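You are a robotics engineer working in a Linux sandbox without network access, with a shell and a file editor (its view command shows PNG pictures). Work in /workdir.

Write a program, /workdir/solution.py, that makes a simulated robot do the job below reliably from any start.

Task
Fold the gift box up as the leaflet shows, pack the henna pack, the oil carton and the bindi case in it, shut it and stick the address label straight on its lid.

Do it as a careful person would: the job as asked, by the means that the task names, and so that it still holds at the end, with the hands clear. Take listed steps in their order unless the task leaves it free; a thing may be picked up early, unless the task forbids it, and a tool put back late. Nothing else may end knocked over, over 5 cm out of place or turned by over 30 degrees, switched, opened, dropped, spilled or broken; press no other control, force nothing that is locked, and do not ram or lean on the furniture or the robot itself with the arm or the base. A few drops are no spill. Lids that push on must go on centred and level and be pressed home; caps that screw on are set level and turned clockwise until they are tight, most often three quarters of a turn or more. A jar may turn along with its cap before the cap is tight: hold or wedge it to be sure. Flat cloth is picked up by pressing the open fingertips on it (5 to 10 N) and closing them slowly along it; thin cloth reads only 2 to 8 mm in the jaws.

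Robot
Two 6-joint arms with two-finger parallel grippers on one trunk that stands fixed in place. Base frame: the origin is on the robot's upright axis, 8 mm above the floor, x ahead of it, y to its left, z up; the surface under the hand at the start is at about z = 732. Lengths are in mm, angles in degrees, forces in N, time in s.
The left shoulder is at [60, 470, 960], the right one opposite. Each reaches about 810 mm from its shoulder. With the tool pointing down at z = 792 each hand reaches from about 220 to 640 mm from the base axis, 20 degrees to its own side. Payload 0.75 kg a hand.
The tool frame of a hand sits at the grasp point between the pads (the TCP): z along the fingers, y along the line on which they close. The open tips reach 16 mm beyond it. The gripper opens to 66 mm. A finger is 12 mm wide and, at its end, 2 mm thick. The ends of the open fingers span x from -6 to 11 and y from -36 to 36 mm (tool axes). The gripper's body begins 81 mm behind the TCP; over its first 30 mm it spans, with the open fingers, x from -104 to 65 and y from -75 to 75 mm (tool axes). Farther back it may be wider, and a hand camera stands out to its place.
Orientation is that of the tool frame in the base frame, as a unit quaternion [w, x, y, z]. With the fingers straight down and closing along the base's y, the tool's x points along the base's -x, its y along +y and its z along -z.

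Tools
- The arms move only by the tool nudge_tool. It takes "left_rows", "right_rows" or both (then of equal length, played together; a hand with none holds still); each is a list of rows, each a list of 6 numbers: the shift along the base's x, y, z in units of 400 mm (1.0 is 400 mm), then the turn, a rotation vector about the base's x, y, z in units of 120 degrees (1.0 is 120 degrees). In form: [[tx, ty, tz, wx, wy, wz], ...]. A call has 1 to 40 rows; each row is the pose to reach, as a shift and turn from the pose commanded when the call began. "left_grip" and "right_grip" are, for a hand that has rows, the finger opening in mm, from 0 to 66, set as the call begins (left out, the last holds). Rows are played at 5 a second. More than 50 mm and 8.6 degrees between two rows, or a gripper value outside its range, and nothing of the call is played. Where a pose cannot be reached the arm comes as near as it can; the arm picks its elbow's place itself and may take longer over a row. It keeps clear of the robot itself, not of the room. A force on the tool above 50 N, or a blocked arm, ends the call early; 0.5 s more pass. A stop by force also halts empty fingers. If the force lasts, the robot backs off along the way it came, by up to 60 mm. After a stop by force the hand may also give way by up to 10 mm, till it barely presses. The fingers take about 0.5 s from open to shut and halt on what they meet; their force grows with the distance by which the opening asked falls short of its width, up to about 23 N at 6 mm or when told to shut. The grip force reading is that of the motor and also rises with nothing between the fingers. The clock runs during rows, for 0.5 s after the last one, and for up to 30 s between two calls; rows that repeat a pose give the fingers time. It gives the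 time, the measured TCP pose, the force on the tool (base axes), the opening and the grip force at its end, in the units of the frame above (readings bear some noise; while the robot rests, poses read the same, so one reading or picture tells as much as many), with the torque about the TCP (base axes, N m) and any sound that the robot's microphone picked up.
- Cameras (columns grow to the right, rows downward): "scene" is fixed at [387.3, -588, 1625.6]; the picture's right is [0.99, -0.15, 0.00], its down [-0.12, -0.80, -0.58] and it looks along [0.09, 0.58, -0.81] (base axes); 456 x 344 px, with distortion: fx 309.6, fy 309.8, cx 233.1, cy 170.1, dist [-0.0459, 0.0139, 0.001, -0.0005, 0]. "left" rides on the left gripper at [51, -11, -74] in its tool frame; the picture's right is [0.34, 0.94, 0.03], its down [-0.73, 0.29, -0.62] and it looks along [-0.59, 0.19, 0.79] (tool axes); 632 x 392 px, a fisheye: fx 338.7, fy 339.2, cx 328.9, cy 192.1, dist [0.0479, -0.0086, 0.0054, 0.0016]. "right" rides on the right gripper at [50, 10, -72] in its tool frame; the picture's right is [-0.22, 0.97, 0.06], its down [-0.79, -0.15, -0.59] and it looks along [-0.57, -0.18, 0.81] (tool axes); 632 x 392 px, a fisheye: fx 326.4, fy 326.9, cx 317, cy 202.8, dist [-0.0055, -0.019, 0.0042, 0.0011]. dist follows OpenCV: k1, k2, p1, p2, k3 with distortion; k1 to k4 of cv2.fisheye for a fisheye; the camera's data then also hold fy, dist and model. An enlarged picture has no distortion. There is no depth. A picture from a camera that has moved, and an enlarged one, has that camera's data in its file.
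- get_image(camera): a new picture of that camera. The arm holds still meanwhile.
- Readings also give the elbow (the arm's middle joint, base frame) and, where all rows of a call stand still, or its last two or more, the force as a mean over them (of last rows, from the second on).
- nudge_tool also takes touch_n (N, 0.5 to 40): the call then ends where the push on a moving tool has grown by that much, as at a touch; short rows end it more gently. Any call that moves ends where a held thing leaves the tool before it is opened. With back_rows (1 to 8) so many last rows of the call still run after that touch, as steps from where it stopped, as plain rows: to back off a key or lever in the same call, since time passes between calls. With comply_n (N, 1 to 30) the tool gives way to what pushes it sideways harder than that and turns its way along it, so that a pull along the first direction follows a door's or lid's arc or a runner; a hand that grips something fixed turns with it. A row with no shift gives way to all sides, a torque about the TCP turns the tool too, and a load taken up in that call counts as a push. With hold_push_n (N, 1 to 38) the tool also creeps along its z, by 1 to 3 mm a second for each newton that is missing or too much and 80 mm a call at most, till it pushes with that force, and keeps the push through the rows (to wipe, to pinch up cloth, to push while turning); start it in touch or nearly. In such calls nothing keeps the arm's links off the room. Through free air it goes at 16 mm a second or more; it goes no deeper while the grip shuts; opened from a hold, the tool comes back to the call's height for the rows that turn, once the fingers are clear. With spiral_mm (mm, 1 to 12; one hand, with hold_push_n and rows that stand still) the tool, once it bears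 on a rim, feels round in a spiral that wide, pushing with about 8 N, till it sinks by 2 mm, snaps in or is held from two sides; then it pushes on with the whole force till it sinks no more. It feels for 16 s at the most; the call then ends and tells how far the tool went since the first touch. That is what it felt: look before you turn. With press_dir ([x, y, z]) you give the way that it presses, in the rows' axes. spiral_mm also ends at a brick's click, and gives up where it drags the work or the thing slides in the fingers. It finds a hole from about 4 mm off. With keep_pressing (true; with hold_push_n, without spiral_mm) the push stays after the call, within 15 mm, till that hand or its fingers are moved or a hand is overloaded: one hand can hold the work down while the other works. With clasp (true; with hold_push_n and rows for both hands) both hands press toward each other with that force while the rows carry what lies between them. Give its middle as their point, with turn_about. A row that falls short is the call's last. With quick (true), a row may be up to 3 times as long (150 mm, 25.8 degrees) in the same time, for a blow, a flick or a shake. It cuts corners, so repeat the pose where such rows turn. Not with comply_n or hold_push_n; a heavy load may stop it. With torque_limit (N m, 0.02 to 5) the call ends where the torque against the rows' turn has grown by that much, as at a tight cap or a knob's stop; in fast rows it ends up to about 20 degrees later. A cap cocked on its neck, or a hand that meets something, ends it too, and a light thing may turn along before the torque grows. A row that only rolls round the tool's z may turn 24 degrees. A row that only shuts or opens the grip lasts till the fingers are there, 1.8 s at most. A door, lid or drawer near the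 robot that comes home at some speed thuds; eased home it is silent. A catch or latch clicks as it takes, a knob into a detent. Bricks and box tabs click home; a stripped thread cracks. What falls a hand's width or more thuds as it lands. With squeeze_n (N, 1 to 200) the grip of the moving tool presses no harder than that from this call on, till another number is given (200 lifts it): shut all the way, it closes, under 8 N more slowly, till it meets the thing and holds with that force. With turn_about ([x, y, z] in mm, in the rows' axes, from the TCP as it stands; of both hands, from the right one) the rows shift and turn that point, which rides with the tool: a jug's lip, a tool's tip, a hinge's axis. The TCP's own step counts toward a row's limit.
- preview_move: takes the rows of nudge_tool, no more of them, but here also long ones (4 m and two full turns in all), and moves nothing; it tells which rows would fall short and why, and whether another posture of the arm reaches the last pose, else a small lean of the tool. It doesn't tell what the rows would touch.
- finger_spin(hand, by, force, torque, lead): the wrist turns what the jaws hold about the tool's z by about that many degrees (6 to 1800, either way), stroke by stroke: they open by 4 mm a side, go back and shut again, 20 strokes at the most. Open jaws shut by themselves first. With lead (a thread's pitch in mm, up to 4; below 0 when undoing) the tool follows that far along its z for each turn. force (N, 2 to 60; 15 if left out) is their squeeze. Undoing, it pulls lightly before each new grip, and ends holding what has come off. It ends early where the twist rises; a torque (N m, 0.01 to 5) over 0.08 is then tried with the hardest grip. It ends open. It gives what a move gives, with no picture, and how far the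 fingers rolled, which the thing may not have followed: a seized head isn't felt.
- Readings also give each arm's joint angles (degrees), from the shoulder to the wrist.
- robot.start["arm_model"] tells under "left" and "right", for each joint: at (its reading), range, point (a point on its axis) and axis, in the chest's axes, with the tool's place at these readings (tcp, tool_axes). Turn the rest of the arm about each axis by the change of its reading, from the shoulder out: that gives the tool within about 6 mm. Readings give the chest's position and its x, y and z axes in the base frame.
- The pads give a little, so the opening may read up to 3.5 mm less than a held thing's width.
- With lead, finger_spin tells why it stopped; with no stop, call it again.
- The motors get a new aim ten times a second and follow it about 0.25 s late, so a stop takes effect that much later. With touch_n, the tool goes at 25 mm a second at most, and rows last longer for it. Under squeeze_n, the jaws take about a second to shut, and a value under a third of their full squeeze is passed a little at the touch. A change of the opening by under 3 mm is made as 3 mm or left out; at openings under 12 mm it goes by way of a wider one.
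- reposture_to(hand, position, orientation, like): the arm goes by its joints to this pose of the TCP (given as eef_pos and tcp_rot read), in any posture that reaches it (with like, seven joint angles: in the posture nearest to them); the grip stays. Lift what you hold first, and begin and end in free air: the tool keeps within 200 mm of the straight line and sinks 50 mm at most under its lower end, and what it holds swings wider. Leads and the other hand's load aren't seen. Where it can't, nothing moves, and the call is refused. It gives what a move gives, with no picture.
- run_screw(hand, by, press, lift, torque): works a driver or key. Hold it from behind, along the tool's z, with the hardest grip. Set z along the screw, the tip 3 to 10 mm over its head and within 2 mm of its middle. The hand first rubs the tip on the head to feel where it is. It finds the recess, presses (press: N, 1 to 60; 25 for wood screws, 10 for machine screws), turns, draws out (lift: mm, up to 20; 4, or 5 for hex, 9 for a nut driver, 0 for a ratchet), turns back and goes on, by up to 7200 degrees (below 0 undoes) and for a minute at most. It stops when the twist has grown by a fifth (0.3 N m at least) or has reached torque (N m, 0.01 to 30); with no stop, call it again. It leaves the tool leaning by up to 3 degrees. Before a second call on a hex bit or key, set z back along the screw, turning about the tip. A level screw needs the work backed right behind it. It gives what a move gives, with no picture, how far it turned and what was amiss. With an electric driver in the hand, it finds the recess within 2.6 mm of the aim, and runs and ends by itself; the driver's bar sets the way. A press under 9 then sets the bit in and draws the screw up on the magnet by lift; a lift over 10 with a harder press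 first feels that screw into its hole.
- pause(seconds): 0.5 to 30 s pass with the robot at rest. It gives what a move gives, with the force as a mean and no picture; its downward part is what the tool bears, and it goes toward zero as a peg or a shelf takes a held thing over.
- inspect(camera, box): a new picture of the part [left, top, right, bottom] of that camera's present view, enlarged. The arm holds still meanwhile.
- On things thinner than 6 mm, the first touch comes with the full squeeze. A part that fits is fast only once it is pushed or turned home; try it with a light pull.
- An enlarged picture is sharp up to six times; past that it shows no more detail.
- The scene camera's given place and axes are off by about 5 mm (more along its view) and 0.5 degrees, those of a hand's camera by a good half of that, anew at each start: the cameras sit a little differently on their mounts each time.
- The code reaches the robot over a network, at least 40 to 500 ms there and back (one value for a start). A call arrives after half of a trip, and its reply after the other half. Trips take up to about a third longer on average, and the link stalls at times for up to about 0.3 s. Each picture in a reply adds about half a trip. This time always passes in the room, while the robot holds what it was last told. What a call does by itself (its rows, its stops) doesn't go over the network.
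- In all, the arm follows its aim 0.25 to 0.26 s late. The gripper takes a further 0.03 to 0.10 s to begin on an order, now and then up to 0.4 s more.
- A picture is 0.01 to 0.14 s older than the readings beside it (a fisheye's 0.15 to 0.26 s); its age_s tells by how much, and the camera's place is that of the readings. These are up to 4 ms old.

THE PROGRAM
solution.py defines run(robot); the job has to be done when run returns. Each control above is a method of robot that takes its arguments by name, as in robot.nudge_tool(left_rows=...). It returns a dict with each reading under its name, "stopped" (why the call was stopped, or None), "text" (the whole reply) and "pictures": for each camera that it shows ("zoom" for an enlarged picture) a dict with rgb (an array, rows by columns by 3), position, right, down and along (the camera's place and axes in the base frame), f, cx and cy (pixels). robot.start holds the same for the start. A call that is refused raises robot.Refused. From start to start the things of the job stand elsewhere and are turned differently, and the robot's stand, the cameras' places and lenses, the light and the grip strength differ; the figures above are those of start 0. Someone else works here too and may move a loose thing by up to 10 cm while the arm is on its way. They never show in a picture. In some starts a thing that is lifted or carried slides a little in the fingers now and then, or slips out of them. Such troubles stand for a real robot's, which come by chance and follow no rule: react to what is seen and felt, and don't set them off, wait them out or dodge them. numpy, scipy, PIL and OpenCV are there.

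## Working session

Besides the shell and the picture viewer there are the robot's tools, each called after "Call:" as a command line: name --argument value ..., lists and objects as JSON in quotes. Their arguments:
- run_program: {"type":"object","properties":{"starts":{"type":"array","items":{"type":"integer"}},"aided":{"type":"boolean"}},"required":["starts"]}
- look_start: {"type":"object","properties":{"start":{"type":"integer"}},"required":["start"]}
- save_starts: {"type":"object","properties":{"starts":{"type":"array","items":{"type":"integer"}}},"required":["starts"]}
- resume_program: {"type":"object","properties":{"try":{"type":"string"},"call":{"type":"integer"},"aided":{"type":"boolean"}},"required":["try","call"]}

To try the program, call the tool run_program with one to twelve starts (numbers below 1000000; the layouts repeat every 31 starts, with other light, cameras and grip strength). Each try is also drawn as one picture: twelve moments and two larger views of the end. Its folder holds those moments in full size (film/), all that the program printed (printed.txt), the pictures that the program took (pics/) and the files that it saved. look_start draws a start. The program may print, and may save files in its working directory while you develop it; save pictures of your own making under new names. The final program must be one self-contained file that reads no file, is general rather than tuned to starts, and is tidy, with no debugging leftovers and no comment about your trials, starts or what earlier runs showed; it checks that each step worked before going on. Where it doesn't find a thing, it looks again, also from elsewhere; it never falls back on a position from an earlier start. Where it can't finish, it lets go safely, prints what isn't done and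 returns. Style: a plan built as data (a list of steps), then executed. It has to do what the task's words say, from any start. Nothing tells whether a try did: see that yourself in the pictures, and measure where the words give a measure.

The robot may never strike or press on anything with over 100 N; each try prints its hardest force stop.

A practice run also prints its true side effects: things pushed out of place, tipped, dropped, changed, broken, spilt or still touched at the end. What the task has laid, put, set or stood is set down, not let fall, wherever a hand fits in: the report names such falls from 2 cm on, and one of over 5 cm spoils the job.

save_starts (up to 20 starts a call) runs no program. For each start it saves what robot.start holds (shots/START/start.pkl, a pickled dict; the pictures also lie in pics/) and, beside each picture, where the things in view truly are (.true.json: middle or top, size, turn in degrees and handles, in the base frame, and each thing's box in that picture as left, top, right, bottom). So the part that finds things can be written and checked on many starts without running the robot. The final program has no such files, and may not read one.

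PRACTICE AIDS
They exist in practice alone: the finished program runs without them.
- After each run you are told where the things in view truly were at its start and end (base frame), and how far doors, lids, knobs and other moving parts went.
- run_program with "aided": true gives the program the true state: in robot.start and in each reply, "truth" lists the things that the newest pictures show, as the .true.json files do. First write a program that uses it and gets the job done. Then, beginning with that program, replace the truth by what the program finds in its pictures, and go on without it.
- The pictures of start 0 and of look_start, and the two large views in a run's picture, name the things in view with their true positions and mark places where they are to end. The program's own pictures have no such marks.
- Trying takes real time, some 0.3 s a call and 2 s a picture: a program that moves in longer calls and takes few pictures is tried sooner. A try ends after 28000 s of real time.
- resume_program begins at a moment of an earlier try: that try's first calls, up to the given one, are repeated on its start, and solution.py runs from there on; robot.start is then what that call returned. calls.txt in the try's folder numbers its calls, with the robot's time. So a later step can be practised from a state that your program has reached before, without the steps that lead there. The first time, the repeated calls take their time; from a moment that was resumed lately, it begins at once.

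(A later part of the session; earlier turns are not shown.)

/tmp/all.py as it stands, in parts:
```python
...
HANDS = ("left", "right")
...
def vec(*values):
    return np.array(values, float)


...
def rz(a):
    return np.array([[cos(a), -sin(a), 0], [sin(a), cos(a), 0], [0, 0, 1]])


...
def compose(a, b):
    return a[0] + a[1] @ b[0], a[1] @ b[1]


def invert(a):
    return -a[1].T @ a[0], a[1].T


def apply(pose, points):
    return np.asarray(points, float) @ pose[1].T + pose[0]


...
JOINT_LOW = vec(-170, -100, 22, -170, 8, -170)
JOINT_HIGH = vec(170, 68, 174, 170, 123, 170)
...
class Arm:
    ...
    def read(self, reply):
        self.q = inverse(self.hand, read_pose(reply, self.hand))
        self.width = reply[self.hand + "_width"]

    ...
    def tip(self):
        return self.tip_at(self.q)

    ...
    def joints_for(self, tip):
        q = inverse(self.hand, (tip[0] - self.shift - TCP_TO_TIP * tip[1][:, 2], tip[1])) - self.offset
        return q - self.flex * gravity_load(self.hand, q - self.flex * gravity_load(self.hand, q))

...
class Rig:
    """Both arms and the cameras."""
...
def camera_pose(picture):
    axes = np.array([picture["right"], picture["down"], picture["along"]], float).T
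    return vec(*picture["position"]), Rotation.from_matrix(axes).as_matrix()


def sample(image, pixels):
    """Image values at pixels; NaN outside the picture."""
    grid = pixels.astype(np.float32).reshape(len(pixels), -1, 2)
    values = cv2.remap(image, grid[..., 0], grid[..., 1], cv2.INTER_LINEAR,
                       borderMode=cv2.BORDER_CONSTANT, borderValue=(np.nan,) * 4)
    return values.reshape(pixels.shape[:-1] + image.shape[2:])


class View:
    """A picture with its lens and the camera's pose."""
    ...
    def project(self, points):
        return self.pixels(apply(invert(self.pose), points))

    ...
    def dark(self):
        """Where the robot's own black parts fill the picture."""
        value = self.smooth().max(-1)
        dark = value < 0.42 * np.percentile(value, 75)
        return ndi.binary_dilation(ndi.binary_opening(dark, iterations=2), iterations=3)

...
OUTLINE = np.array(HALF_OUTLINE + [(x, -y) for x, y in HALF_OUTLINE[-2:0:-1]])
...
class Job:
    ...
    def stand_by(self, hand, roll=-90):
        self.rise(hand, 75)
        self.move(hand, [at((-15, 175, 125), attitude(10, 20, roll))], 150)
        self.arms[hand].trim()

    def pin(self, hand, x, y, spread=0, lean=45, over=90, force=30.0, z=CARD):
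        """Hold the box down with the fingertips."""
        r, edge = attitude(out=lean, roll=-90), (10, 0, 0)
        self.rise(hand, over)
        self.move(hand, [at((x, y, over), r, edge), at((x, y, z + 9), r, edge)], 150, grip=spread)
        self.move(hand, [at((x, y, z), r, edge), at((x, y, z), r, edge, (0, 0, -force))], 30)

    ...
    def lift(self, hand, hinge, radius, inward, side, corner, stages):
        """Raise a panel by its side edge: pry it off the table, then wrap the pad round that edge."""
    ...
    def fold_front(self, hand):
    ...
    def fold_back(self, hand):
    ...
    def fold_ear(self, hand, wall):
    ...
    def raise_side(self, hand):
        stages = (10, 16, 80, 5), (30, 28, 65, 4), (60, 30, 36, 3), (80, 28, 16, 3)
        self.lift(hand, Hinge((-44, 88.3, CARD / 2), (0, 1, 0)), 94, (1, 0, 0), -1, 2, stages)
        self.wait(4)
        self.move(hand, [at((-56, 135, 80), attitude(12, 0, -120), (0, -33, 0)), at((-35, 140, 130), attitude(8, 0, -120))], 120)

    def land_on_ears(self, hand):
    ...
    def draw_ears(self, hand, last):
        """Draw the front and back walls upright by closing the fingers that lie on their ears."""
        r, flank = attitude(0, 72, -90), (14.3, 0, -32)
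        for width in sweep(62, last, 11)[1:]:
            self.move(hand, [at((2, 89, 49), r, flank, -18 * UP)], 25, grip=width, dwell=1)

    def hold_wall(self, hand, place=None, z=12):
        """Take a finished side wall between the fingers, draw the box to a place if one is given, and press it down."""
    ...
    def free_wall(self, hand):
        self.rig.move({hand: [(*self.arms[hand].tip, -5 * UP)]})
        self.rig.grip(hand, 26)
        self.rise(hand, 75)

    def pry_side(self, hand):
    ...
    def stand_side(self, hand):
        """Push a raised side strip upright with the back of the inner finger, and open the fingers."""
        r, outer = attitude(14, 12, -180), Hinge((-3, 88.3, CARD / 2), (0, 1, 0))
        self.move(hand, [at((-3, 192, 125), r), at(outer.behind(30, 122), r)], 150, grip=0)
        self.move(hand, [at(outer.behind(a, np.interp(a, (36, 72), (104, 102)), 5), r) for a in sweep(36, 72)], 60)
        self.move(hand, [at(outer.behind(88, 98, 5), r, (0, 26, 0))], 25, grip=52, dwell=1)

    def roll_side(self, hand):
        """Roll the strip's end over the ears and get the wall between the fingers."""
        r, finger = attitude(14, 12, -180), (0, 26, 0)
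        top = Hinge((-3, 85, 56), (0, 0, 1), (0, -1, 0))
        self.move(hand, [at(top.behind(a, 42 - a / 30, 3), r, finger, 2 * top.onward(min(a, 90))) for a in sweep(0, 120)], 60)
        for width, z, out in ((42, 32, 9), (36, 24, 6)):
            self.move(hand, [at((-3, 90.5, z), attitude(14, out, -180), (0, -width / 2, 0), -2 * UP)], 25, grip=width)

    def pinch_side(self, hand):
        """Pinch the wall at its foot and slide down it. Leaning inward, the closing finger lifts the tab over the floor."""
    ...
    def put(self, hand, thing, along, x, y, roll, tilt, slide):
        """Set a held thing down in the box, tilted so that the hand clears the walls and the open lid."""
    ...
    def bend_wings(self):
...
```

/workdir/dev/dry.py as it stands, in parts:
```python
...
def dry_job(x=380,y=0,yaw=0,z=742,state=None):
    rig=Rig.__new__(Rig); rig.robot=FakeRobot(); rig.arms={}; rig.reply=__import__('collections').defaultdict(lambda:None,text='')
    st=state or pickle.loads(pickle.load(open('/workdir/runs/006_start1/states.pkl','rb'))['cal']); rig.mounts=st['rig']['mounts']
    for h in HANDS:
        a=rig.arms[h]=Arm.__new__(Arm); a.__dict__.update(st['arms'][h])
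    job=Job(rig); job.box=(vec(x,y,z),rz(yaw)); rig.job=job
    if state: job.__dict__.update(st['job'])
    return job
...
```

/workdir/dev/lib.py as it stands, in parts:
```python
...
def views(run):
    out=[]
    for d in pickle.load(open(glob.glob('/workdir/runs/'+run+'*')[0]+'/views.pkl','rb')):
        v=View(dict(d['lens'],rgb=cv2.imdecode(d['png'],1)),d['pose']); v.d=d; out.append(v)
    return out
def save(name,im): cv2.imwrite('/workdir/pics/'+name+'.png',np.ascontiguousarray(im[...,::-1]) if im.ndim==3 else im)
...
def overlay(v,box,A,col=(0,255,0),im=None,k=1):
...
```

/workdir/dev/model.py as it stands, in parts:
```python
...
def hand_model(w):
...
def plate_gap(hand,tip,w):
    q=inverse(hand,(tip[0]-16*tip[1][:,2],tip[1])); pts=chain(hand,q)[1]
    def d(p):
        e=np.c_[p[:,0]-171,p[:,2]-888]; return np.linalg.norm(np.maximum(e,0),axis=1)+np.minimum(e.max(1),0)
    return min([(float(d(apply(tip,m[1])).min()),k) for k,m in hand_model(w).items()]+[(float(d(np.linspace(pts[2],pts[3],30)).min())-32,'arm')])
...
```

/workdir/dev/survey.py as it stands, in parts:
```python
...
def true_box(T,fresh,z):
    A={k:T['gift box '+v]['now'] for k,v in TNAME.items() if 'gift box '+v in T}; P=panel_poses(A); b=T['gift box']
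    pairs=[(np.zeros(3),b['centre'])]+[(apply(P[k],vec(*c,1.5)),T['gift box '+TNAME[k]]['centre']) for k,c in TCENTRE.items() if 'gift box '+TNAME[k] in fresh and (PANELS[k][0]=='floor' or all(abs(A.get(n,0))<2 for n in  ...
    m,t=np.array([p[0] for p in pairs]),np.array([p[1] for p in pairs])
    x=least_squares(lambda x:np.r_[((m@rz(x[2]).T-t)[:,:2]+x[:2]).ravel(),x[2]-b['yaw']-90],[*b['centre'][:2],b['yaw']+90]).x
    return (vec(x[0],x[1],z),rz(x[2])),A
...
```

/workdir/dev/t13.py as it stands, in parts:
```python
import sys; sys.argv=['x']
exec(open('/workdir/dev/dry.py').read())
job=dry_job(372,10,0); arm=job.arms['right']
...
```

Call:
resume_program --try "053_start1" --call 400 --aided true

```text
start 1: the program ran to its end; ended at 986 s after 17 calls; force stops 0; side effects: bk label is still touched; picture: runs/054_start1/film.png
truly, at the start (base frame, mm): gift box middle [384.0, 35.0, 745.0], turned -93.0 degrees; henna pack middle [612.0, 349.0, 759.0], turned 135.0 degrees; gift box inside top [388.0, 34.0, 746.0], turned -93.0 degrees; oil carton middle [575.0, 295.0, 761.0], turned 101.0 degrees; bindi case middle [511.0, 272.0, 759.0], turned 57.0 degrees; address label middle [411.0, -401.0, 818.0], turned -70.0 degrees; gift box left inner wall middle [394.0, 208.0, 745.0], turned to -0.0 degrees (shut 90.0, open 0.0); gift box left wall top middle [392.0, 179.0, 745.0], turned to -0.0 degrees (shut 90.0, open 0.0); gift box left outer wall middle [390.0, 149.0, 745.0], turned to -0.0 degrees (shut 90.0, open 0.0); gift box left front ear middle [313.0, 146.0, 745.0], turned to -0.0 degrees (shut 90.0, open 0.0); gift box right front ear middle [301.0, -68.0, 745.0], turned to -0.0 degrees (shut 90.0, open 0.0); gift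 box left back ear middle [466.0, 137.0, 745.0], turned to 0.0 degrees (shut 90.0, open 0.0); gift box right outer wall middle [377.0, -80.0, 745.0], turned to -0.0 degrees (shut 90.0, open 0.0); gift box right wall top middle [376.0, -110.0, 745.0], turned to -0.0 degrees (shut 90.0, open 0.0); gift box front wall middle [306.0, 39.0, 745.0], turned to 0.0 degrees (shut 90.0, open 0.0); gift box right inner wall middle [374.0, -139.0, 745.0], turned to -0.0 degrees (shut 90.0, open 0.0)
truly, at the end (base frame, mm): gift box middle [380.0, 16.0, 745.0], turned -93.0 degrees; address label middle [381.0, 14.0, 798.0], turned -92.0 degrees; gift box lid middle [380.0, 16.0, 795.0], turned to 91.2 degrees (shut 90.0, open 0.0); gift box back wall middle [431.0, 14.0, 771.0], turned to 91.4 degrees (shut 90.0, open 0.0); gift box left lid wing middle [384.0, 94.0, 776.0], turned to 88.8 degrees (shut 90.0, open 0.0); gift box tuck flap middle [332.0, 19.0, 770.0], turned to 90.0 degrees (shut 90.0, open 0.0); gift box left wall top middle [384.0, 102.0, 798.0], turned to 85.7 degrees (shut 90.0, open 0.0); gift box front wall middle [328.0, 19.0, 771.0], turned to 89.1 degrees (shut 90.0, open 0.0); gift box right lid wing middle [377.0, -61.0, 776.0], turned to 88.8 degrees (shut 90.0, open 0.0); gift box left inner wall middle [384.0, 98.0, 772.0], turned to 93.5 degrees (shut 90.0, open 0.0); gift box right wall top middle [376.0, -69.0, 797.0], turned to 92.8 degrees (shut 90.0, open 0.0); gift box right inner wall middle [376.0, -65.0, 772.0], turned to 86.4 degrees (shut 90.0, open 0.0); gift box left outer wall middle [384.0, 105.0, 771.0], turned to 89.5 degrees (shut 90.0, open 0.0); gift box right outer wall middle [376.0, -72.0, 771.0], turned to 89.5 degrees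 (shut 90.0, open 0.0); gift box right front ear middle [347.0, -67.0, 770.0], turned to 89.4 degrees (shut 90.0, open 0.0); gift board middle [562.0, 313.0, 747.0], turned -58.0 degrees
truly, parts that move: gift box left inner wall turns from 90 (shut) to 0 (open) degrees: -0 at the start, -0 to 93.5 on the way, 93.5 at the end; gift box left wall top turns from 90 (shut) to 0 (open) degrees: -0 at the start, -0 to 85.7 on the way, 85.7 at the end; gift box left outer wall turns from 90 (shut) to 0 (open) degrees: -0 at the start, -0 to 89.5 on the way, 89.5 at the end; gift box left front ear turns from 90 (shut) to 0 (open) degrees: -0 at the start, -0 to -0 on the way, -0 at the end; gift box right front ear turns from 90 (shut) to 0 (open) degrees: -0 at the start, -0 to 89.4 on the way, 89.4 at the end; gift box left back ear turns from 90 (shut) to 0 (open) degrees: 0 at the start, 0 to 0 on the way, 0 at the end; gift box right outer wall turns from 90 (shut) to 0 (open) degrees: -0 at the start, -0 to 89.5 on the way, 89.5 at the end; gift box right wall top turns from 90 (shut) to 0 (open) degrees: -0 at the start, -0 to 92.8 on the way, 92.8 at the end
END box[380, 16, 745] y-3 t0 F=89 B=91 lid=91 flap=90 Lfe=89? Lbe=89? Lo=90 Lt=86 Li=94 Lw=89 Rfe=89 Rbe=89? Ro=90 Rt=93 Ri=86 Rw=89
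```

```bash
cd /workdir && ./L "" 40 110 | grep -v snap
```

```text
runs/054_start1
11:38
  relocate [380.61  16.19 744.69] -2.2
in hand [ 2.43  2.85 22.61]
#401 R [-2 2 150] e[-1.2 -0.4 -0.4] F[-3 -6 -0] w0 | box[381,16,745] y-2 t0 F=89 B=91 lid=91 flap=90 Lfe=89 Lb
#402 R [-2 2 106] e[-0.8 0.4 -0.2] F[1 2 2] w0 |  
   label [ 9.43 -0.83 85.31] -92.0 52 [799.0, 861.0] 
#404 R [-15 2 81] e[0.9 -0.7 -0.3] F[0 1 1] w0 |  
   label [ 7.47 -1.9  72.31] -92.0 25 [799.0, 835.0] 
#406 R [-20 2 61] e[2.6 -0.6 1.5] F[1 1 4] w0 | box[380,16,745] y-3 
   label [ 4.47 -2.02 62.31] -92.0 3 [797.0, 816.0] 
== checkpoint laid call 407 t 971 cpu 0 box[380, 16, 745] y-3 t0 F=89 B=91 lid=91 flap=90 Lfe=89? Lbe=89? Lo=9
#408 L [28 -6 70] e[-0.6 -0.8 1.1] F[-4 4 2] w0 GAP 4 rail/rail |  
#409 L [28 -6 60] e[-0.6 -1.9 3.2] F[-1 0 13] w0 GAP 7 rail/rail |  
   label [ 4.47 -2.02 61.31] -92.0 3 [796.0, 816.0] 
== checkpoint pressed call 411 t 979 cpu 0 box[380, 16, 745] y-3 t0 F=89 B=91 lid=91 flap=90 Lfe=89? Lbe=89? L
#412 R [-16 2 64] e[-0.7 -0.6 -2.3] F[-0 -1 -2] w10 GAP 6 rail/rail |  
   label [ 3.47 -2.06 59.31] -92.0 3 [796.0, 813.0] 
#414 R [-36 2 70] e[0.7 -0.7 -1.9] F[3 6 -2] w10 |  
   label [ 0.47 -2.18 53.31] -92.0 3 [796.0, 799.0] 
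#416 R [-41 -18 104] e[0.9 -0.8 -0.9] F[2 6 -2] w66 |  
   label [ 0.47 -2.18 53.31] -92.0 3 [796.0, 799.0] 
== checkpoint off call 417 t 985 cpu 0 box[380, 16, 745] y-3 t0 F=89 B=91 lid=91 flap=90 Lfe=89? Lbe=89? Lo=90
```

View /workdir/pics/m.png

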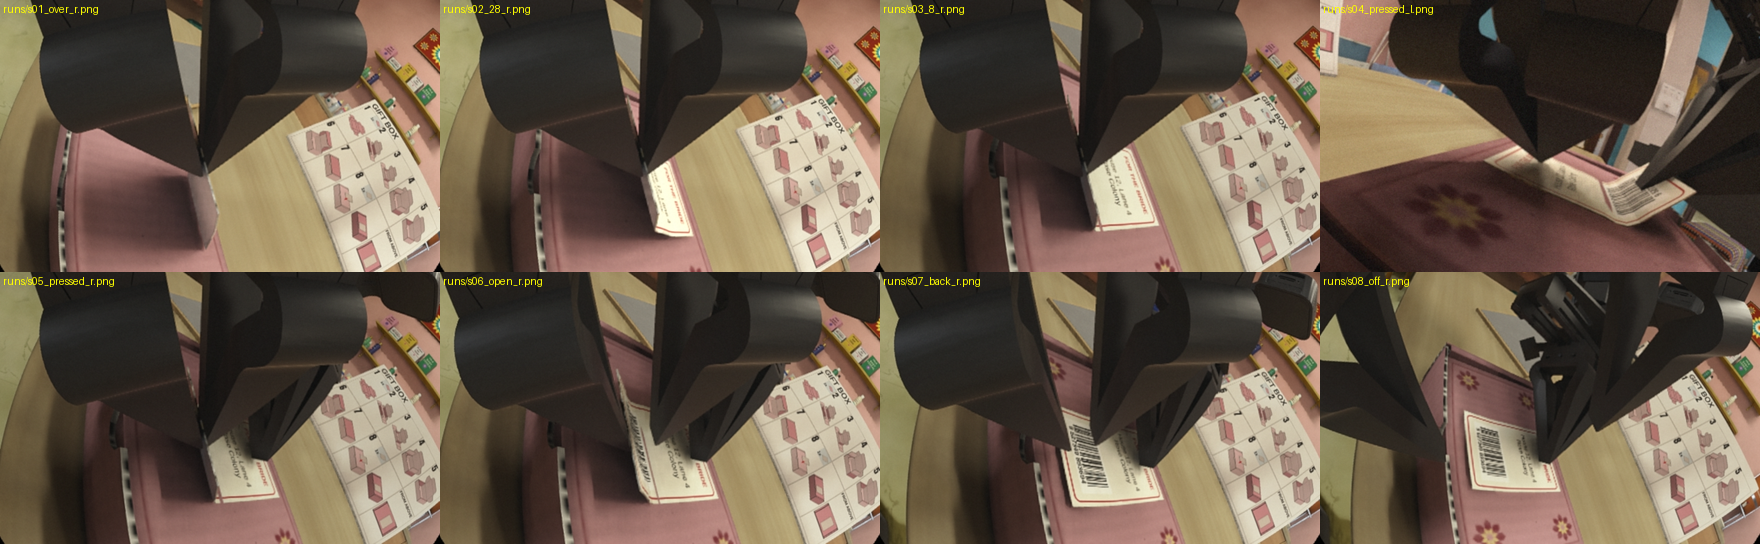

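```bash
cd /workdir && cp dev/e3.py dev/label_lay.py
nproc; cat > dev/t14.py <<'E'
exec(open('/workdir/dev/lib.py').read())
import os
for r in sorted(glob.glob('/workdir/runs/*')):
    if os.path.exists(r+'/views.pkl'):
        try: V=views(os.path.basename(r)[:3])
        except Exception as e: continue
        if V and 'fresh' in V[0].d: print(os.path.basename(r)[:3],' '.join('%s%d'%(v.d['cam'][0],v.d['call']) for v in V))
E
python3 dev/t14.py
```

```text
2
023 l64 l66 l84 l86
024 l88 l90
025 l90 l92 l104 l106 l125 r126 l131 l133
026 l125 r126 l131 l133
027 l110
028 l127 r128 l133 l135
030 r123 r125 l147 l151 r160 l161 r166 r168
031 l151 r160 l161 r166 r168
034 r162 l163 r168 r170
035 r165 l166 r169 l170
036 r176 r182 r184 l187
037 l151
038 r149 r155 r161 l162 r163 r169 r175 r179 r184 r186 r188 l189 r190 r194 r196 r198 r202 r204 r206
039 r147 r151 r153 r155 r157 r161 r163 r165 l166 r167 r169 r173 r175 r177 r179 r183 r185 r187
040 l172 l174 l207 l209
041 l198 l200 l230 l232
042 l211
043 l234 l236 r240 r242
045 l210 l212 l245 l247 r251 r253
046 l249 l251 r255 r257
047 l253 l255 r259 r261
048 l248 l250
049 l248 l250 r254 r256
050 l305 l307
051 l306 l308 l336 l338
052 r373 r375 r377 r379
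053 r383 r385 r387 r389 r394 r396 r398 r400
054 r403 r405 r407 l410 r411 r413 r415 r417
```

```bash
cd /workdir && cat > dev/t14.py <<'E'
exec(open('/workdir/dev/lib.py').read())
ims=[]
for run,calls in (('023',(64,66)),('025',(90,92,104,106)),('041',(198,200)),('049',(248,250)),('051',(336,338))):
    for v in views(run):
        if v.d['call'] in calls:
            box,A=true_box(v.d['truth'],v.d['fresh'],744.69)
            ims.append((overlay(v,box,A) if len(sys.argv)>1 else v.rgb)[::-1,::-1][60:,60:572])
save('m',np.vstack([np.hstack(ims[i:i+4]) for i in range(0,12,4)]))
E
python3 dev/t14.py
```

```text
(no output)
```

View /workdir/pics/m.png

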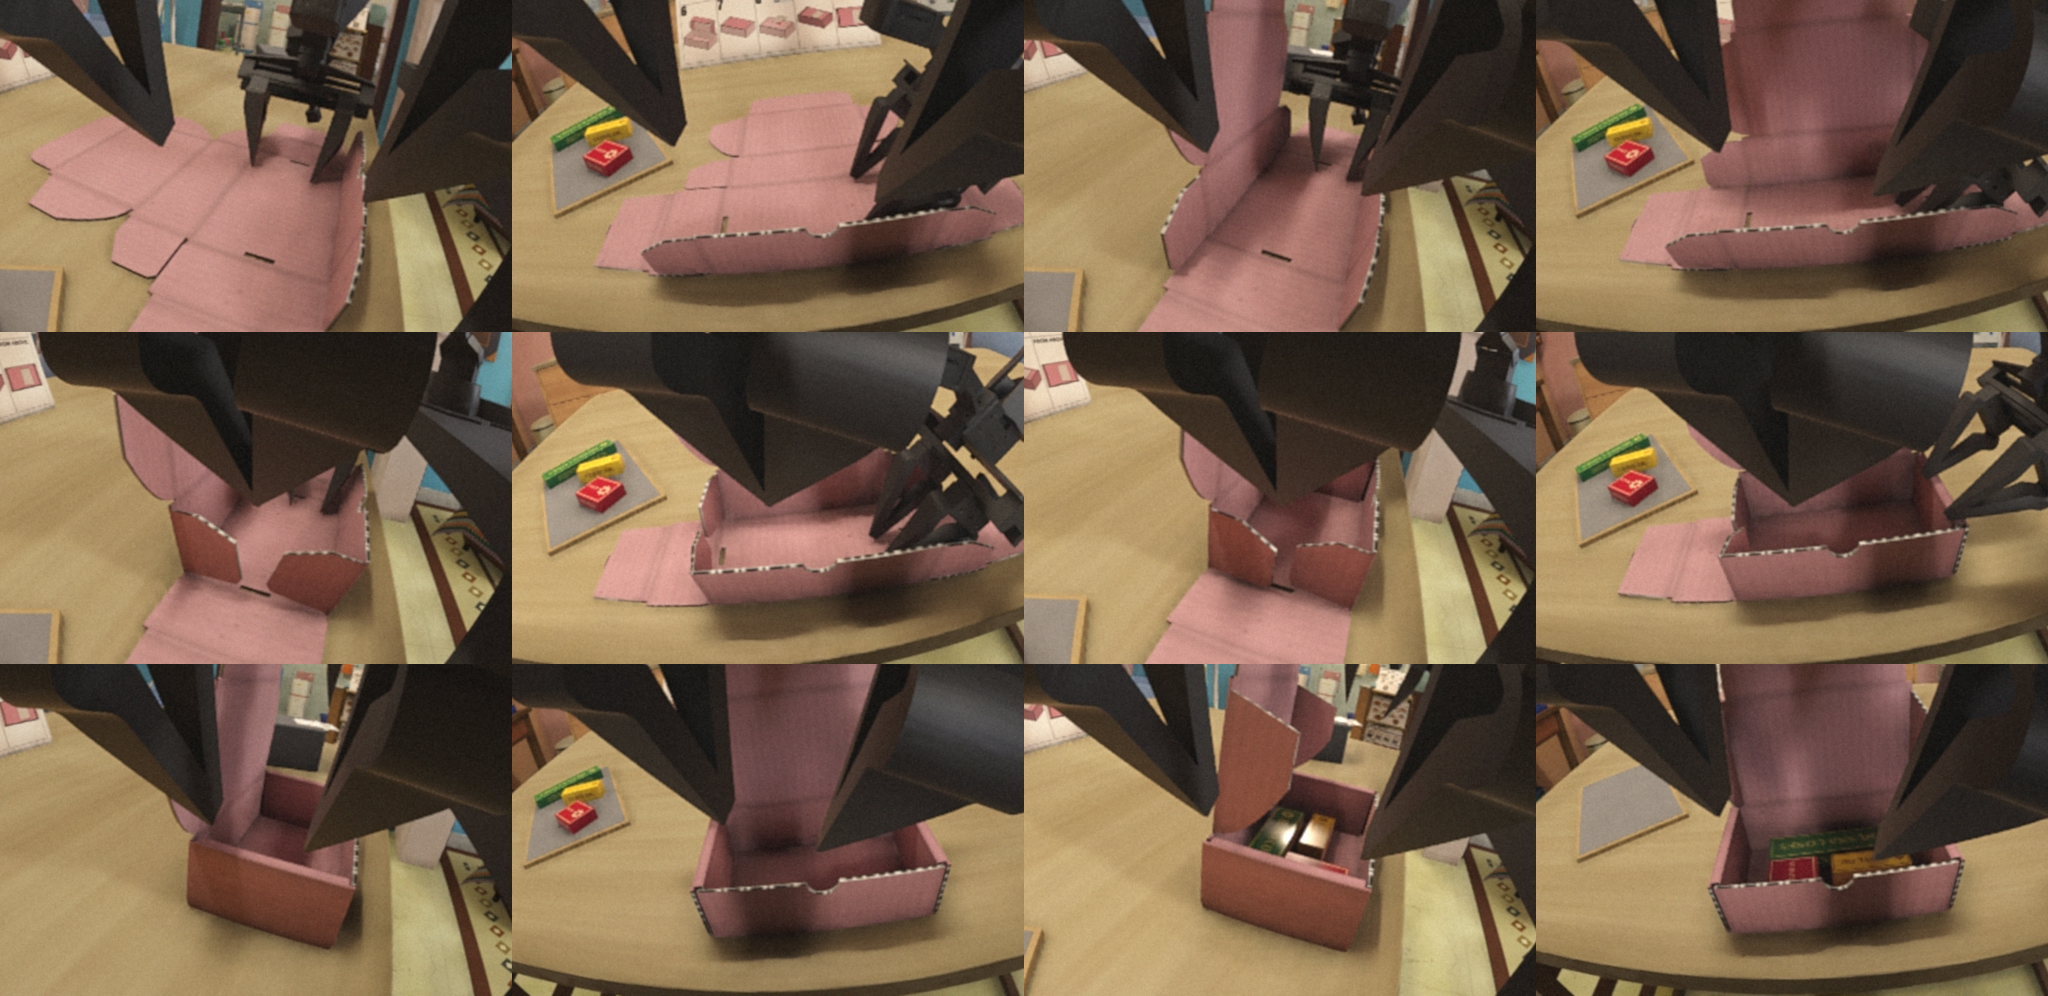

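```bash
cd /workdir && cat >> dev/lib.py <<'E'
def start_truth(n):
    T={}
    for f in glob.glob(f'/workdir/shots/{n}/pics/*.true.json'):
        d=json.load(open(f))
        for t in (d if isinstance(d,list) else d['things']): T[t['name']]=t
    return T
def start_views(n):
    s=pickle.load(open(f'/workdir/shots/{n}/start.pkl','rb')); return {c:View(p,camera_pose(p)) for c,p in s['pictures'].items()}
E
cat > dev/t15.py <<'E'
exec(open('/workdir/dev/lib.py').read())
ims=[]
for n in range(20):
    T=start_truth(n); V=start_views(n); b=T['gift box']; z=b['centre'][2]
    c=3.2; xs,ys=np.arange(900,100,-c),np.arange(620,-620,-c)
    g=np.stack([*np.meshgrid(xs,ys,indexing='ij'),np.full((len(xs),len(ys)),z)],-1)
    im=np.zeros(g.shape,np.float32)
    for k in ('scene','right','left'):
        v=V[k]; rgb=v.rgb.astype(np.float32); 
        if k!='scene': rgb[v.dark()]=np.nan
        s=sample(rgb,v.project(g)); m=~np.isnan(s[...,0]); im[m]=s[m]
    im=im.astype(np.uint8).copy(); P=lambda p:np.c_[(620-p[:,1])/c,(900-p[:,0])/c].astype(np.int32)
    cv2.polylines(im,[P(OUTLINE+(375,0))],True,(0,255,0)); cv2.putText(im,str(n),(3,16),0,.6,(255,255,0),2)
    ims.append(im)
    print(n,[k for k in T if not k.startswith('gift box') and k not in('henna pack','oil carton','bindi case','address label','label feeder','gift board')],end=' ')
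save('m',np.vstack([np.hstack(ims[i:i+5]) for i in range(0,20,5)]))
E
python3 dev/t15.py
```

```text
0 [] 1 [] 2 [] 3 [] 4 [] 5 [] 6 [] 7 [] 8 [] 9 [] 10 [] 11 [] 12 [] 13 [] 14 [] 15 [] 16 [] 17 [] 18 [] 19 [] 
```

View /workdir/pics/m.png

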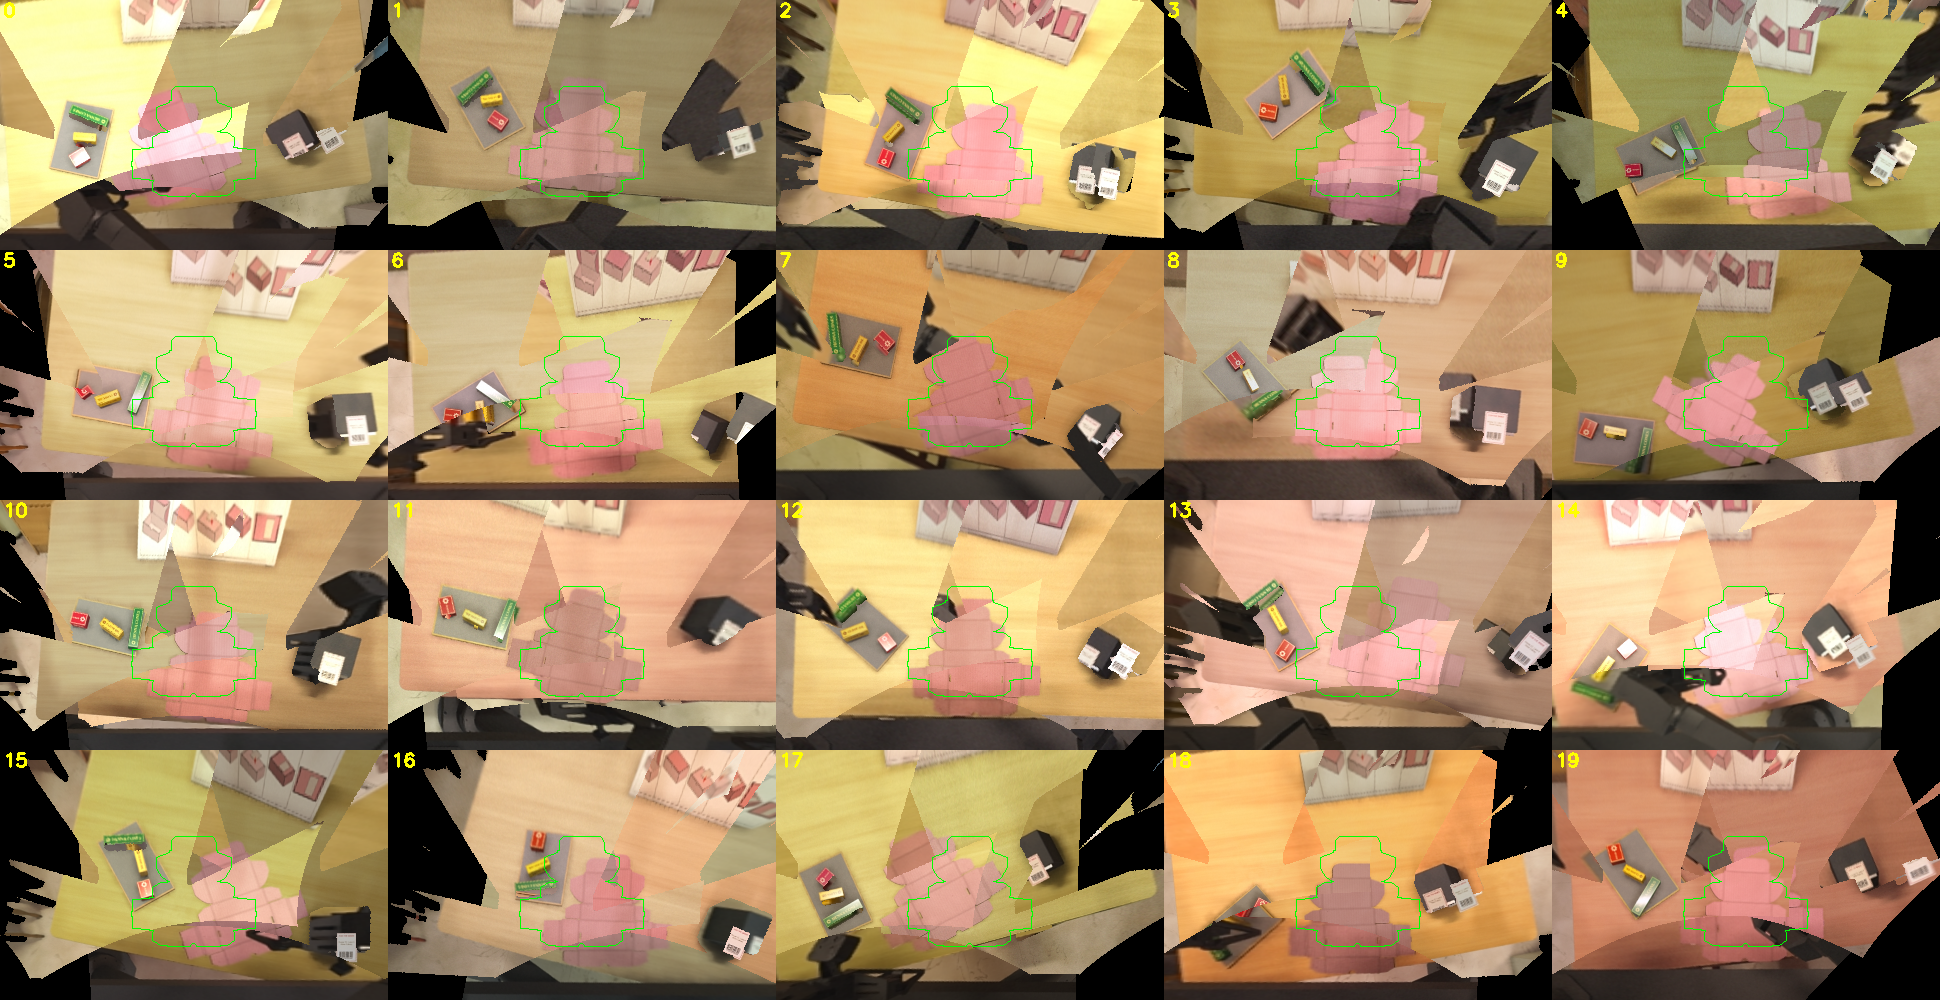

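```bash
cd /workdir && for r in 025 030 031 036 041 045 048 049 050 051; do echo "--$r"; sed -n '/^def experiment/,$p' runs/${r}_start1/solution.py | cut -c1-210; done
```

```text
--025
def experiment(job):
    job.fold_back('left')
    job.pin('right',-12,55,30,over=10); survey(job,'left'); checkpoint('back')
    if job.angles['back']<50: return
    job.fold_ear('left','back'); job.fold_ear('left','front'); survey(job,'left'); checkpoint('ears')
    job.fold_side('left'); survey(job,'left'); checkpoint('side')
--030
def experiment(job):
    job.stand_by('right'); job.move('left',[at((-15,175,125),attitude(0,10,0)),at((-15,175,125),attitude(0,10,90))],150); job.pin('left',-12,38,30,18,roll=90); relocate(job)
    job.fold_ear('right','back'); job.fold_ear('right','front'); survey(job,'right'); checkpoint('ears2')
    job.raise_side('right'); checkpoint('raised')
    job.stand_by('left',90); job.move('left',[at((-15,175,125),attitude(0,10,0))],150); job.stand_by('left'); job.square_walls('left'); job.angles.update(front=90,back=90); checkpoint('squared')
    job.lock_side('right'); survey(job,'right'); checkpoint('side')
--031
def experiment(job):
    job.stand_by('left',90); job.move('left',[at((-15,175,125),attitude(0,10,0))],150); job.stand_by('left')
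    job.pin('left',-14,42,30,27)
    job.raise_side('right'); checkpoint('raised')
    job.square_walls('left'); job.angles.update(front=90,back=90); checkpoint('squared')
    job.lock_side('right'); survey(job,'right'); job.stand_by('left'); checkpoint('side')
--036
def experiment(job):
    hand='right'; r=attitude(14, 0, -180)
    job.move(hand, [at((-3, 85, 9), r), at((-3, 85, 70), r)], 60)
    r=attitude(0, 10, -110)
    job.move(hand, [at((0, 84, 64), r)], 100, grip=0, dwell=2)
    for f in (5,10,15,20,30):
        job.move(hand, [at((0, 84, 57), r,push=-f*UP)], 25, dwell=2)
    snap('press', cams=[hand])
    job.move(hand, [at((0, 84, 57), r),at((0,84,80),r)], 60)
    job.stand_by('left'); survey(job,'right'); checkpoint('side')
    for r,d in ((attitude(10,35,-90),130),):
        _,R,_=job.placed('left',at((0,0,0),r))
        job.rig.move({'left':[viewpoint(job.rig,'left',apply(job.box,vec(0,-80,10)),R,210)]},150,dwell=1)
    snap('in',cams=['left'])
--041
def experiment(job):
    job.pin('right',-12,78,50,58,force=30,z=51)
    job.fold_ear('left','back'); job.fold_ear('left','front'); survey(job,'left'); checkpoint('ears3')
    job.raise_side('left'); checkpoint('raised2')
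    log(job.lock_side('left')); job.stand_by('right'); survey(job,'left'); checkpoint('sides')
--045
def experiment(job):
    job.stand_by('right',-180); job.hold_wall('right',(vec(380,-35,job.box[0][2]),rz(0))); survey(job,'left'); checkpoint('held')
    job.pry_side('left'); checkpoint('raised2'); job.stand_side('left'); log(job.lock_side('left'))
    job.stand_by('left'); job.free_wall('right'); job.stand_by('right'); survey(job,'left'); survey(job,'right');  checkpoint('sides'); snap('done')
--048
def experiment(job):
    job.stand_side('left'); job.roll_side('left'); job.free_wall('right'); job.stand_by('right'); checkpoint('rolled'); job.pinch_side('left');  log(job.click_side('left'))
    job.stand_by('left');  survey(job,'left'); survey(job,'right');  checkpoint('sides'); snap('done')
--049
def experiment(job):
    job.pinch_side('left') or log(job.click_side('left'))
    job.stand_by('left');  survey(job,'left'); survey(job,'right');  checkpoint('sides'); snap('done')
--050
def experiment(job):
    job.stand_by('left',-180); job.hold_wall('left',(vec(372,10,job.box[0][2]),rz(0))); job.free_wall('left'); job.stand_by('left'); job.stand_by('right'); relocate(job); checkpoint('placed')
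    for name,x,y,roll,tilt in (('henna pack',26,0,-90,28),('bindi case',-15,37,-180,-7),('oil carton',-5,-31,-90,11)):
        t=Thing(name); job.put('left',t,job.pick('left',t),x,y,roll,tilt); log(name,Dev.truth[name])
    survey(job,'left'); checkpoint('packed'); snap('packed'); log([(n,apply(invert(job.box),Dev.truth[n]['centre']),Dev.truth[n]['yaw']) for n in ('henna pack','bindi case','oil carton')])
    job.bend_flap(); relocate(job); checkpoint('flap'); snap('flap')
    job.bend_wings(); job.stand_by('left'); job.stand_by('right'); snap('wings'); relocate(job); checkpoint('wings')
    job.shut_lid(); job.stand_by('right'); snap('shut'); relocate(job); checkpoint('shut')
--051
def experiment(job):
    job.rig.move({'right':[rest_pose('right')]},160)
    for name,x,y,roll,tilt,slide in (('henna pack',29,0,-90,28,0),('bindi case',-19,37,-180,-7,6),('oil carton',-2,-31,-90,11,0)):
        t=Thing(name); job.put('left',t,job.pick('left',t),x,y,roll,tilt,slide)
    survey(job,'left'); checkpoint('packed'); snap('packed'); log([(n,apply(invert(job.box),Dev.truth[n]['centre']),Dev.truth[n]['yaw']) for n in ('henna pack','bindi case','oil carton')])
    job.bend_wings(); job.stand_by('left'); job.stand_by('right'); survey(job,'left'); checkpoint('wings')
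    job.bend_flap(); snap('flap'); relocate(job); checkpoint('flap')
    job.shut_lid(); job.stand_by('right'); snap('shut'); relocate(job); checkpoint('shut')
```

```bash
cd /workdir && cat > dev/t16.py <<'E'
import sys; sys.argv=['x']
exec(open('/workdir/dev/dry.py').read())
REC={}; cur=[None]
def _play(self,call):
    for h in HANDS:
        if h+'_rows' in call:
            a=self.arms[h]
            if h+'_grip' in call: a.width=call[h+'_grip']
            for t,a.push in a.todo:
                REC.setdefault(cur[0],[]).append((h,compose(invert(self.job.box),t),a.width)); a.q=a.aim=a.joints_for(t)
    return 'click'
Rig.play=_play
job=dry_job(375,0,0); L,R='left','right'
for a in job.arms.values(): a.offset*=0; a.shift*=0; a.flex=vec(0,0,.15,0,0,0)
job.stand_by(L); job.stand_by(R)
def A(**k): job.angles.update(k)
class T: size=vec(70,25,22)
S=[('front',lambda:job.fold_front(L)),('back',lambda:job.fold_back(L)),('earsL',lambda:(job.pin(R,-12,55,30,over=10),job.fold_ear(L,'back'),job.fold_ear(L,'front'),job.stand_by(L),job.stand_by(R))),
('earsR',lambda:(job.pin(L,-12,55,30),job.fold_ear(R,'back'),job.fold_ear(R,'front'),job.stand_by(R))),
('raiseR',lambda:(job.pin(L,-14,42,30,27),job.raise_side(R))),('landL',lambda:(job.land_on_ears(L),job.draw_ears(L,41))),
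('rollR',lambda:(job.stand_side(R),job.roll_side(R),job.pinch_side(R),job.stand_by(L),job.hold_wall(R))),
('pryL',lambda:job.pry_side(L)),('rollL',lambda:(job.stand_side(L),job.roll_side(L),job.free_wall(R),job.stand_by(R),job.pinch_side(L),job.hold_wall(L),job.free_wall(L),job.stand_by(L),A(front=89,back=90,lid=2))),
('put',lambda:[job.put(L,T,0,*a) for a in ((29,0,-90,28,0),(-19,37,-180,-7,6),(-2,-31,-90,11,0))]),
('wings',lambda:(job.stand_by(L),job.bend_wings(),job.stand_by(L),job.stand_by(R))),('flap',job.bend_flap),('shut',job.shut_lid)]
for cur[0],f in S: f()
del REC[None]; pickle.dump(REC,open('/workdir/dev/steps.pkl','wb'))
def code(rec,box):
    worst=(99,'.')
    for h,t,w in rec[::2]:
        t=compose(box,t); q=job.arms[h].joints_for(t); m=np.minimum(q-JOINT_LOW,JOINT_HIGH-q)-vec(0,0,0,0,0,2); worst=min(worst,(m.min(),h[0].upper()+str(m.argmin())))
    if worst[0]<0: return worst[1]
    if min(plate_gap(h,compose(box,t),w)[0] for h,t,w in rec[::3])<0: return 'PP'
    return '..'
if __name__=='__main__':
  YS=range(-120,101,20)
  print(' '*7,' | '.join(' '.join('%2d'%(y/20) for y in YS) for _ in range(3)))
  for x in (375,355):
    for n,rec in REC.items():
        print('%-7s'%n,' | '.join(' '.join(code(rec,(vec(x,y,735),rz(yaw))) for y in YS) for yaw in (-12,0,12)))
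E
time python3 dev/t16.py
```

```text
        -6 -5 -4 -3 -2 -1  0  1  2  3  4  5 | -6 -5 -4 -3 -2 -1  0  1  2  3  4  5 | -6 -5 -4 -3 -2 -1  0  1  2  3  4  5
front   L2 .. .. .. .. .. .. .. .. .. .. .. | L2 .. .. .. .. .. .. .. .. .. .. .. | L1 L2 .. .. .. .. .. .. .. .. .. ..
back    L1 L1 L1 L1 L1 L1 L1 L1 L1 .. .. .. | L1 L1 L1 L1 L1 L1 L1 .. .. .. .. .. | L1 L1 L1 L1 L1 .. .. .. .. .. .. ..
earsL   .. .. .. .. .. .. .. .. .. .. .. .. | .. .. .. .. .. .. .. .. .. .. .. .. | .. .. .. .. .. .. .. .. .. .. .. ..
earsR   .. .. .. .. .. .. .. .. .. .. .. .. | .. .. .. .. .. .. .. .. .. .. .. .. | .. .. .. .. .. .. .. .. .. .. .. ..
raiseR  .. .. .. .. .. .. .. .. .. .. .. .. | .. .. .. .. .. .. .. .. .. .. .. .. | .. .. .. .. .. .. .. .. .. .. .. ..
landL   .. .. .. .. .. .. .. .. .. .. .. .. | .. .. .. .. .. .. .. .. .. .. .. .. | .. .. .. .. .. .. .. .. L5 L5 L5 L5
rollR   .. .. .. .. .. .. .. .. .. .. .. .. | R5 .. .. .. .. .. .. .. .. .. .. .. | R5 R5 R5 R5 R5 R5 .. .. L5 L5 L5 L5
pryL    .. .. .. .. L5 L5 L5 L5 L5 L5 L5 L5 | .. .. .. .. .. .. .. L5 L5 L5 L5 L5 | .. .. .. .. .. .. .. .. .. .. L5 L5
rollL   L1 .. .. .. .. .. .. .. L5 L5 L5 L5 | L1 .. .. .. .. .. .. .. .. .. .. .. | L1 .. .. .. .. .. .. .. .. .. .. ..
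put     L1 L1 L2 L2 .. .. .. .. .. .. .. .. | L1 L1 L2 L2 L1 .. .. .. .. .. .. .. | L1 L1 L1 L2 L2 L1 .. .. .. .. .. ..
wings   .. .. .. .. .. .. .. .. .. .. .. .. | L2 .. .. .. .. .. .. .. .. .. .. .. | L2 .. .. .. .. .. .. .. .. .. .. ..
flap    .. .. .. .. .. .. .. .. .. .. .. .. | .. .. .. .. .. .. .. .. .. .. .. .. | L3 L3 L3 L3 L3 L3 L3 L3 .. .. .. ..
shut    L2 L2 L2 L2 L2 L2 L2 .. .. .. .. .. | L2 L2 L2 L2 L2 .. .. .. .. .. .. .. | L2 L2 L2 PP PP PP PP PP PP PP PP PP
front   .. .. .. .. .. .. .. .. .. .. .. .. | L2 .. .. .. .. .. .. .. .. .. .. .. | L1 .. .. .. .. .. .. .. .. .. .. ..
back    L1 L1 L1 L1 L1 L1 L1 .. .. .. .. .. | L1 L1 L1 L1 L1 L1 .. .. .. .. .. .. | L1 L1 L1 L1 .. .. .. .. .. .. .. ..
earsL   .. .. .. .. .. .. .. .. .. .. .. .. | .. .. .. .. .. .. .. .. .. .. .. .. | PP PP PP PP PP PP PP PP PP PP PP PP
earsR   PP PP PP PP PP PP PP PP PP PP PP PP | .. .. .. .. .. .. .. .. .. .. .. .. | .. .. .. .. .. .. .. .. .. .. .. ..
raiseR  .. .. .. .. .. .. .. .. .. .. .. .. | .. .. .. .. .. .. .. .. .. .. .. .. | .. .. .. .. .. .. .. .. .. .. .. ..
landL   .. .. .. .. .. .. .. .. .. .. .. .. | .. .. .. .. .. .. .. .. .. .. .. .. | .. .. .. .. .. L5 L5 L5 L5 L5 L5 L5
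rollR   PP PP PP PP PP PP PP PP PP PP PP PP | R5 .. .. .. .. .. .. .. .. .. .. .. | R5 R5 R5 R5 R5 L5 L5 L5 L5 L5 L5 L5
pryL    .. .. .. .. L5 L5 L5 L5 L5 L5 L5 L5 | .. .. .. .. .. .. .. L5 L5 L5 L5 L5 | PP PP PP PP PP PP PP PP PP PP L5 L5
rollL   .. .. .. .. .. .. .. .. L5 L5 L5 L5 | .. .. .. .. .. .. .. .. .. .. .. .. | L1 PP PP PP PP PP PP PP PP PP PP PP
put     L1 L2 L2 L1 .. .. .. .. .. .. .. .. | L1 L1 L2 L2 L1 .. .. .. .. .. .. .. | L1 L1 L1 L2 L2 .. .. .. .. .. .. ..
wings   .. .. .. .. .. .. .. .. .. .. .. .. | .. .. .. .. .. .. .. .. .. .. .. .. | L2 .. .. .. .. .. .. .. .. .. .. ..
flap    .. .. .. .. .. .. .. .. .. .. .. .. | .. .. .. .. .. .. .. .. .. .. .. .. | L3 L3 L3 L3 L3 L3 L3 L3 L3 .. .. ..
shut    L2 L2 L2 L2 L2 L2 PP PP PP PP PP PP | L2 L2 L2 L2 PP PP PP PP PP PP PP PP | L2 L2 PP PP PP PP PP PP PP PP PP PP
real	0m20.830s
user	0m20.989s
sys	0m0.036s
```

```bash
cd /workdir && cat > dev/t17.py <<'E'
import sys; sys.argv=['x']
exec(open('/workdir/dev/dry.py').read())
REC=pickle.load(open('/workdir/dev/steps.pkl','rb')); ims=[]; c=2.0
for n,rec in REC.items():
    P=np.vstack([apply(t,m[1]) for h,t,w in rec for m in hand_model(w).values()]); P=P[P[:,2]<85]; P=P[np.argsort(-P[:,2])]
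    im=np.full((230,330,3),255,np.uint8); px=lambda p:np.c_[165-p[:,1]/c,135-p[:,0]/c].astype(np.int32)
    for (u,v),z in zip(px(P),P[:,2]):
        if 0<=u<330 and 0<=v<230: im[v,u]=(255,0,0) if z<12 else (255,170,0) if z<36 else (150,180,255)
    cv2.polylines(im,[px(OUTLINE)],True,(0,120,0)); cv2.putText(im,n,(3,14),0,.5,(0,0,0))
    for y in (-250,250): cv2.line(im,(int(165-y/c),0),(int(165-y/c),230),(200,200,200))
    ims.append(im)
ims+=[ims[0]*0]*2
save('m',np.vstack([np.hstack(ims[i:i+5]) for i in range(0,15,5)]))
E
python3 dev/t17.py
```

```text
(no output)
```

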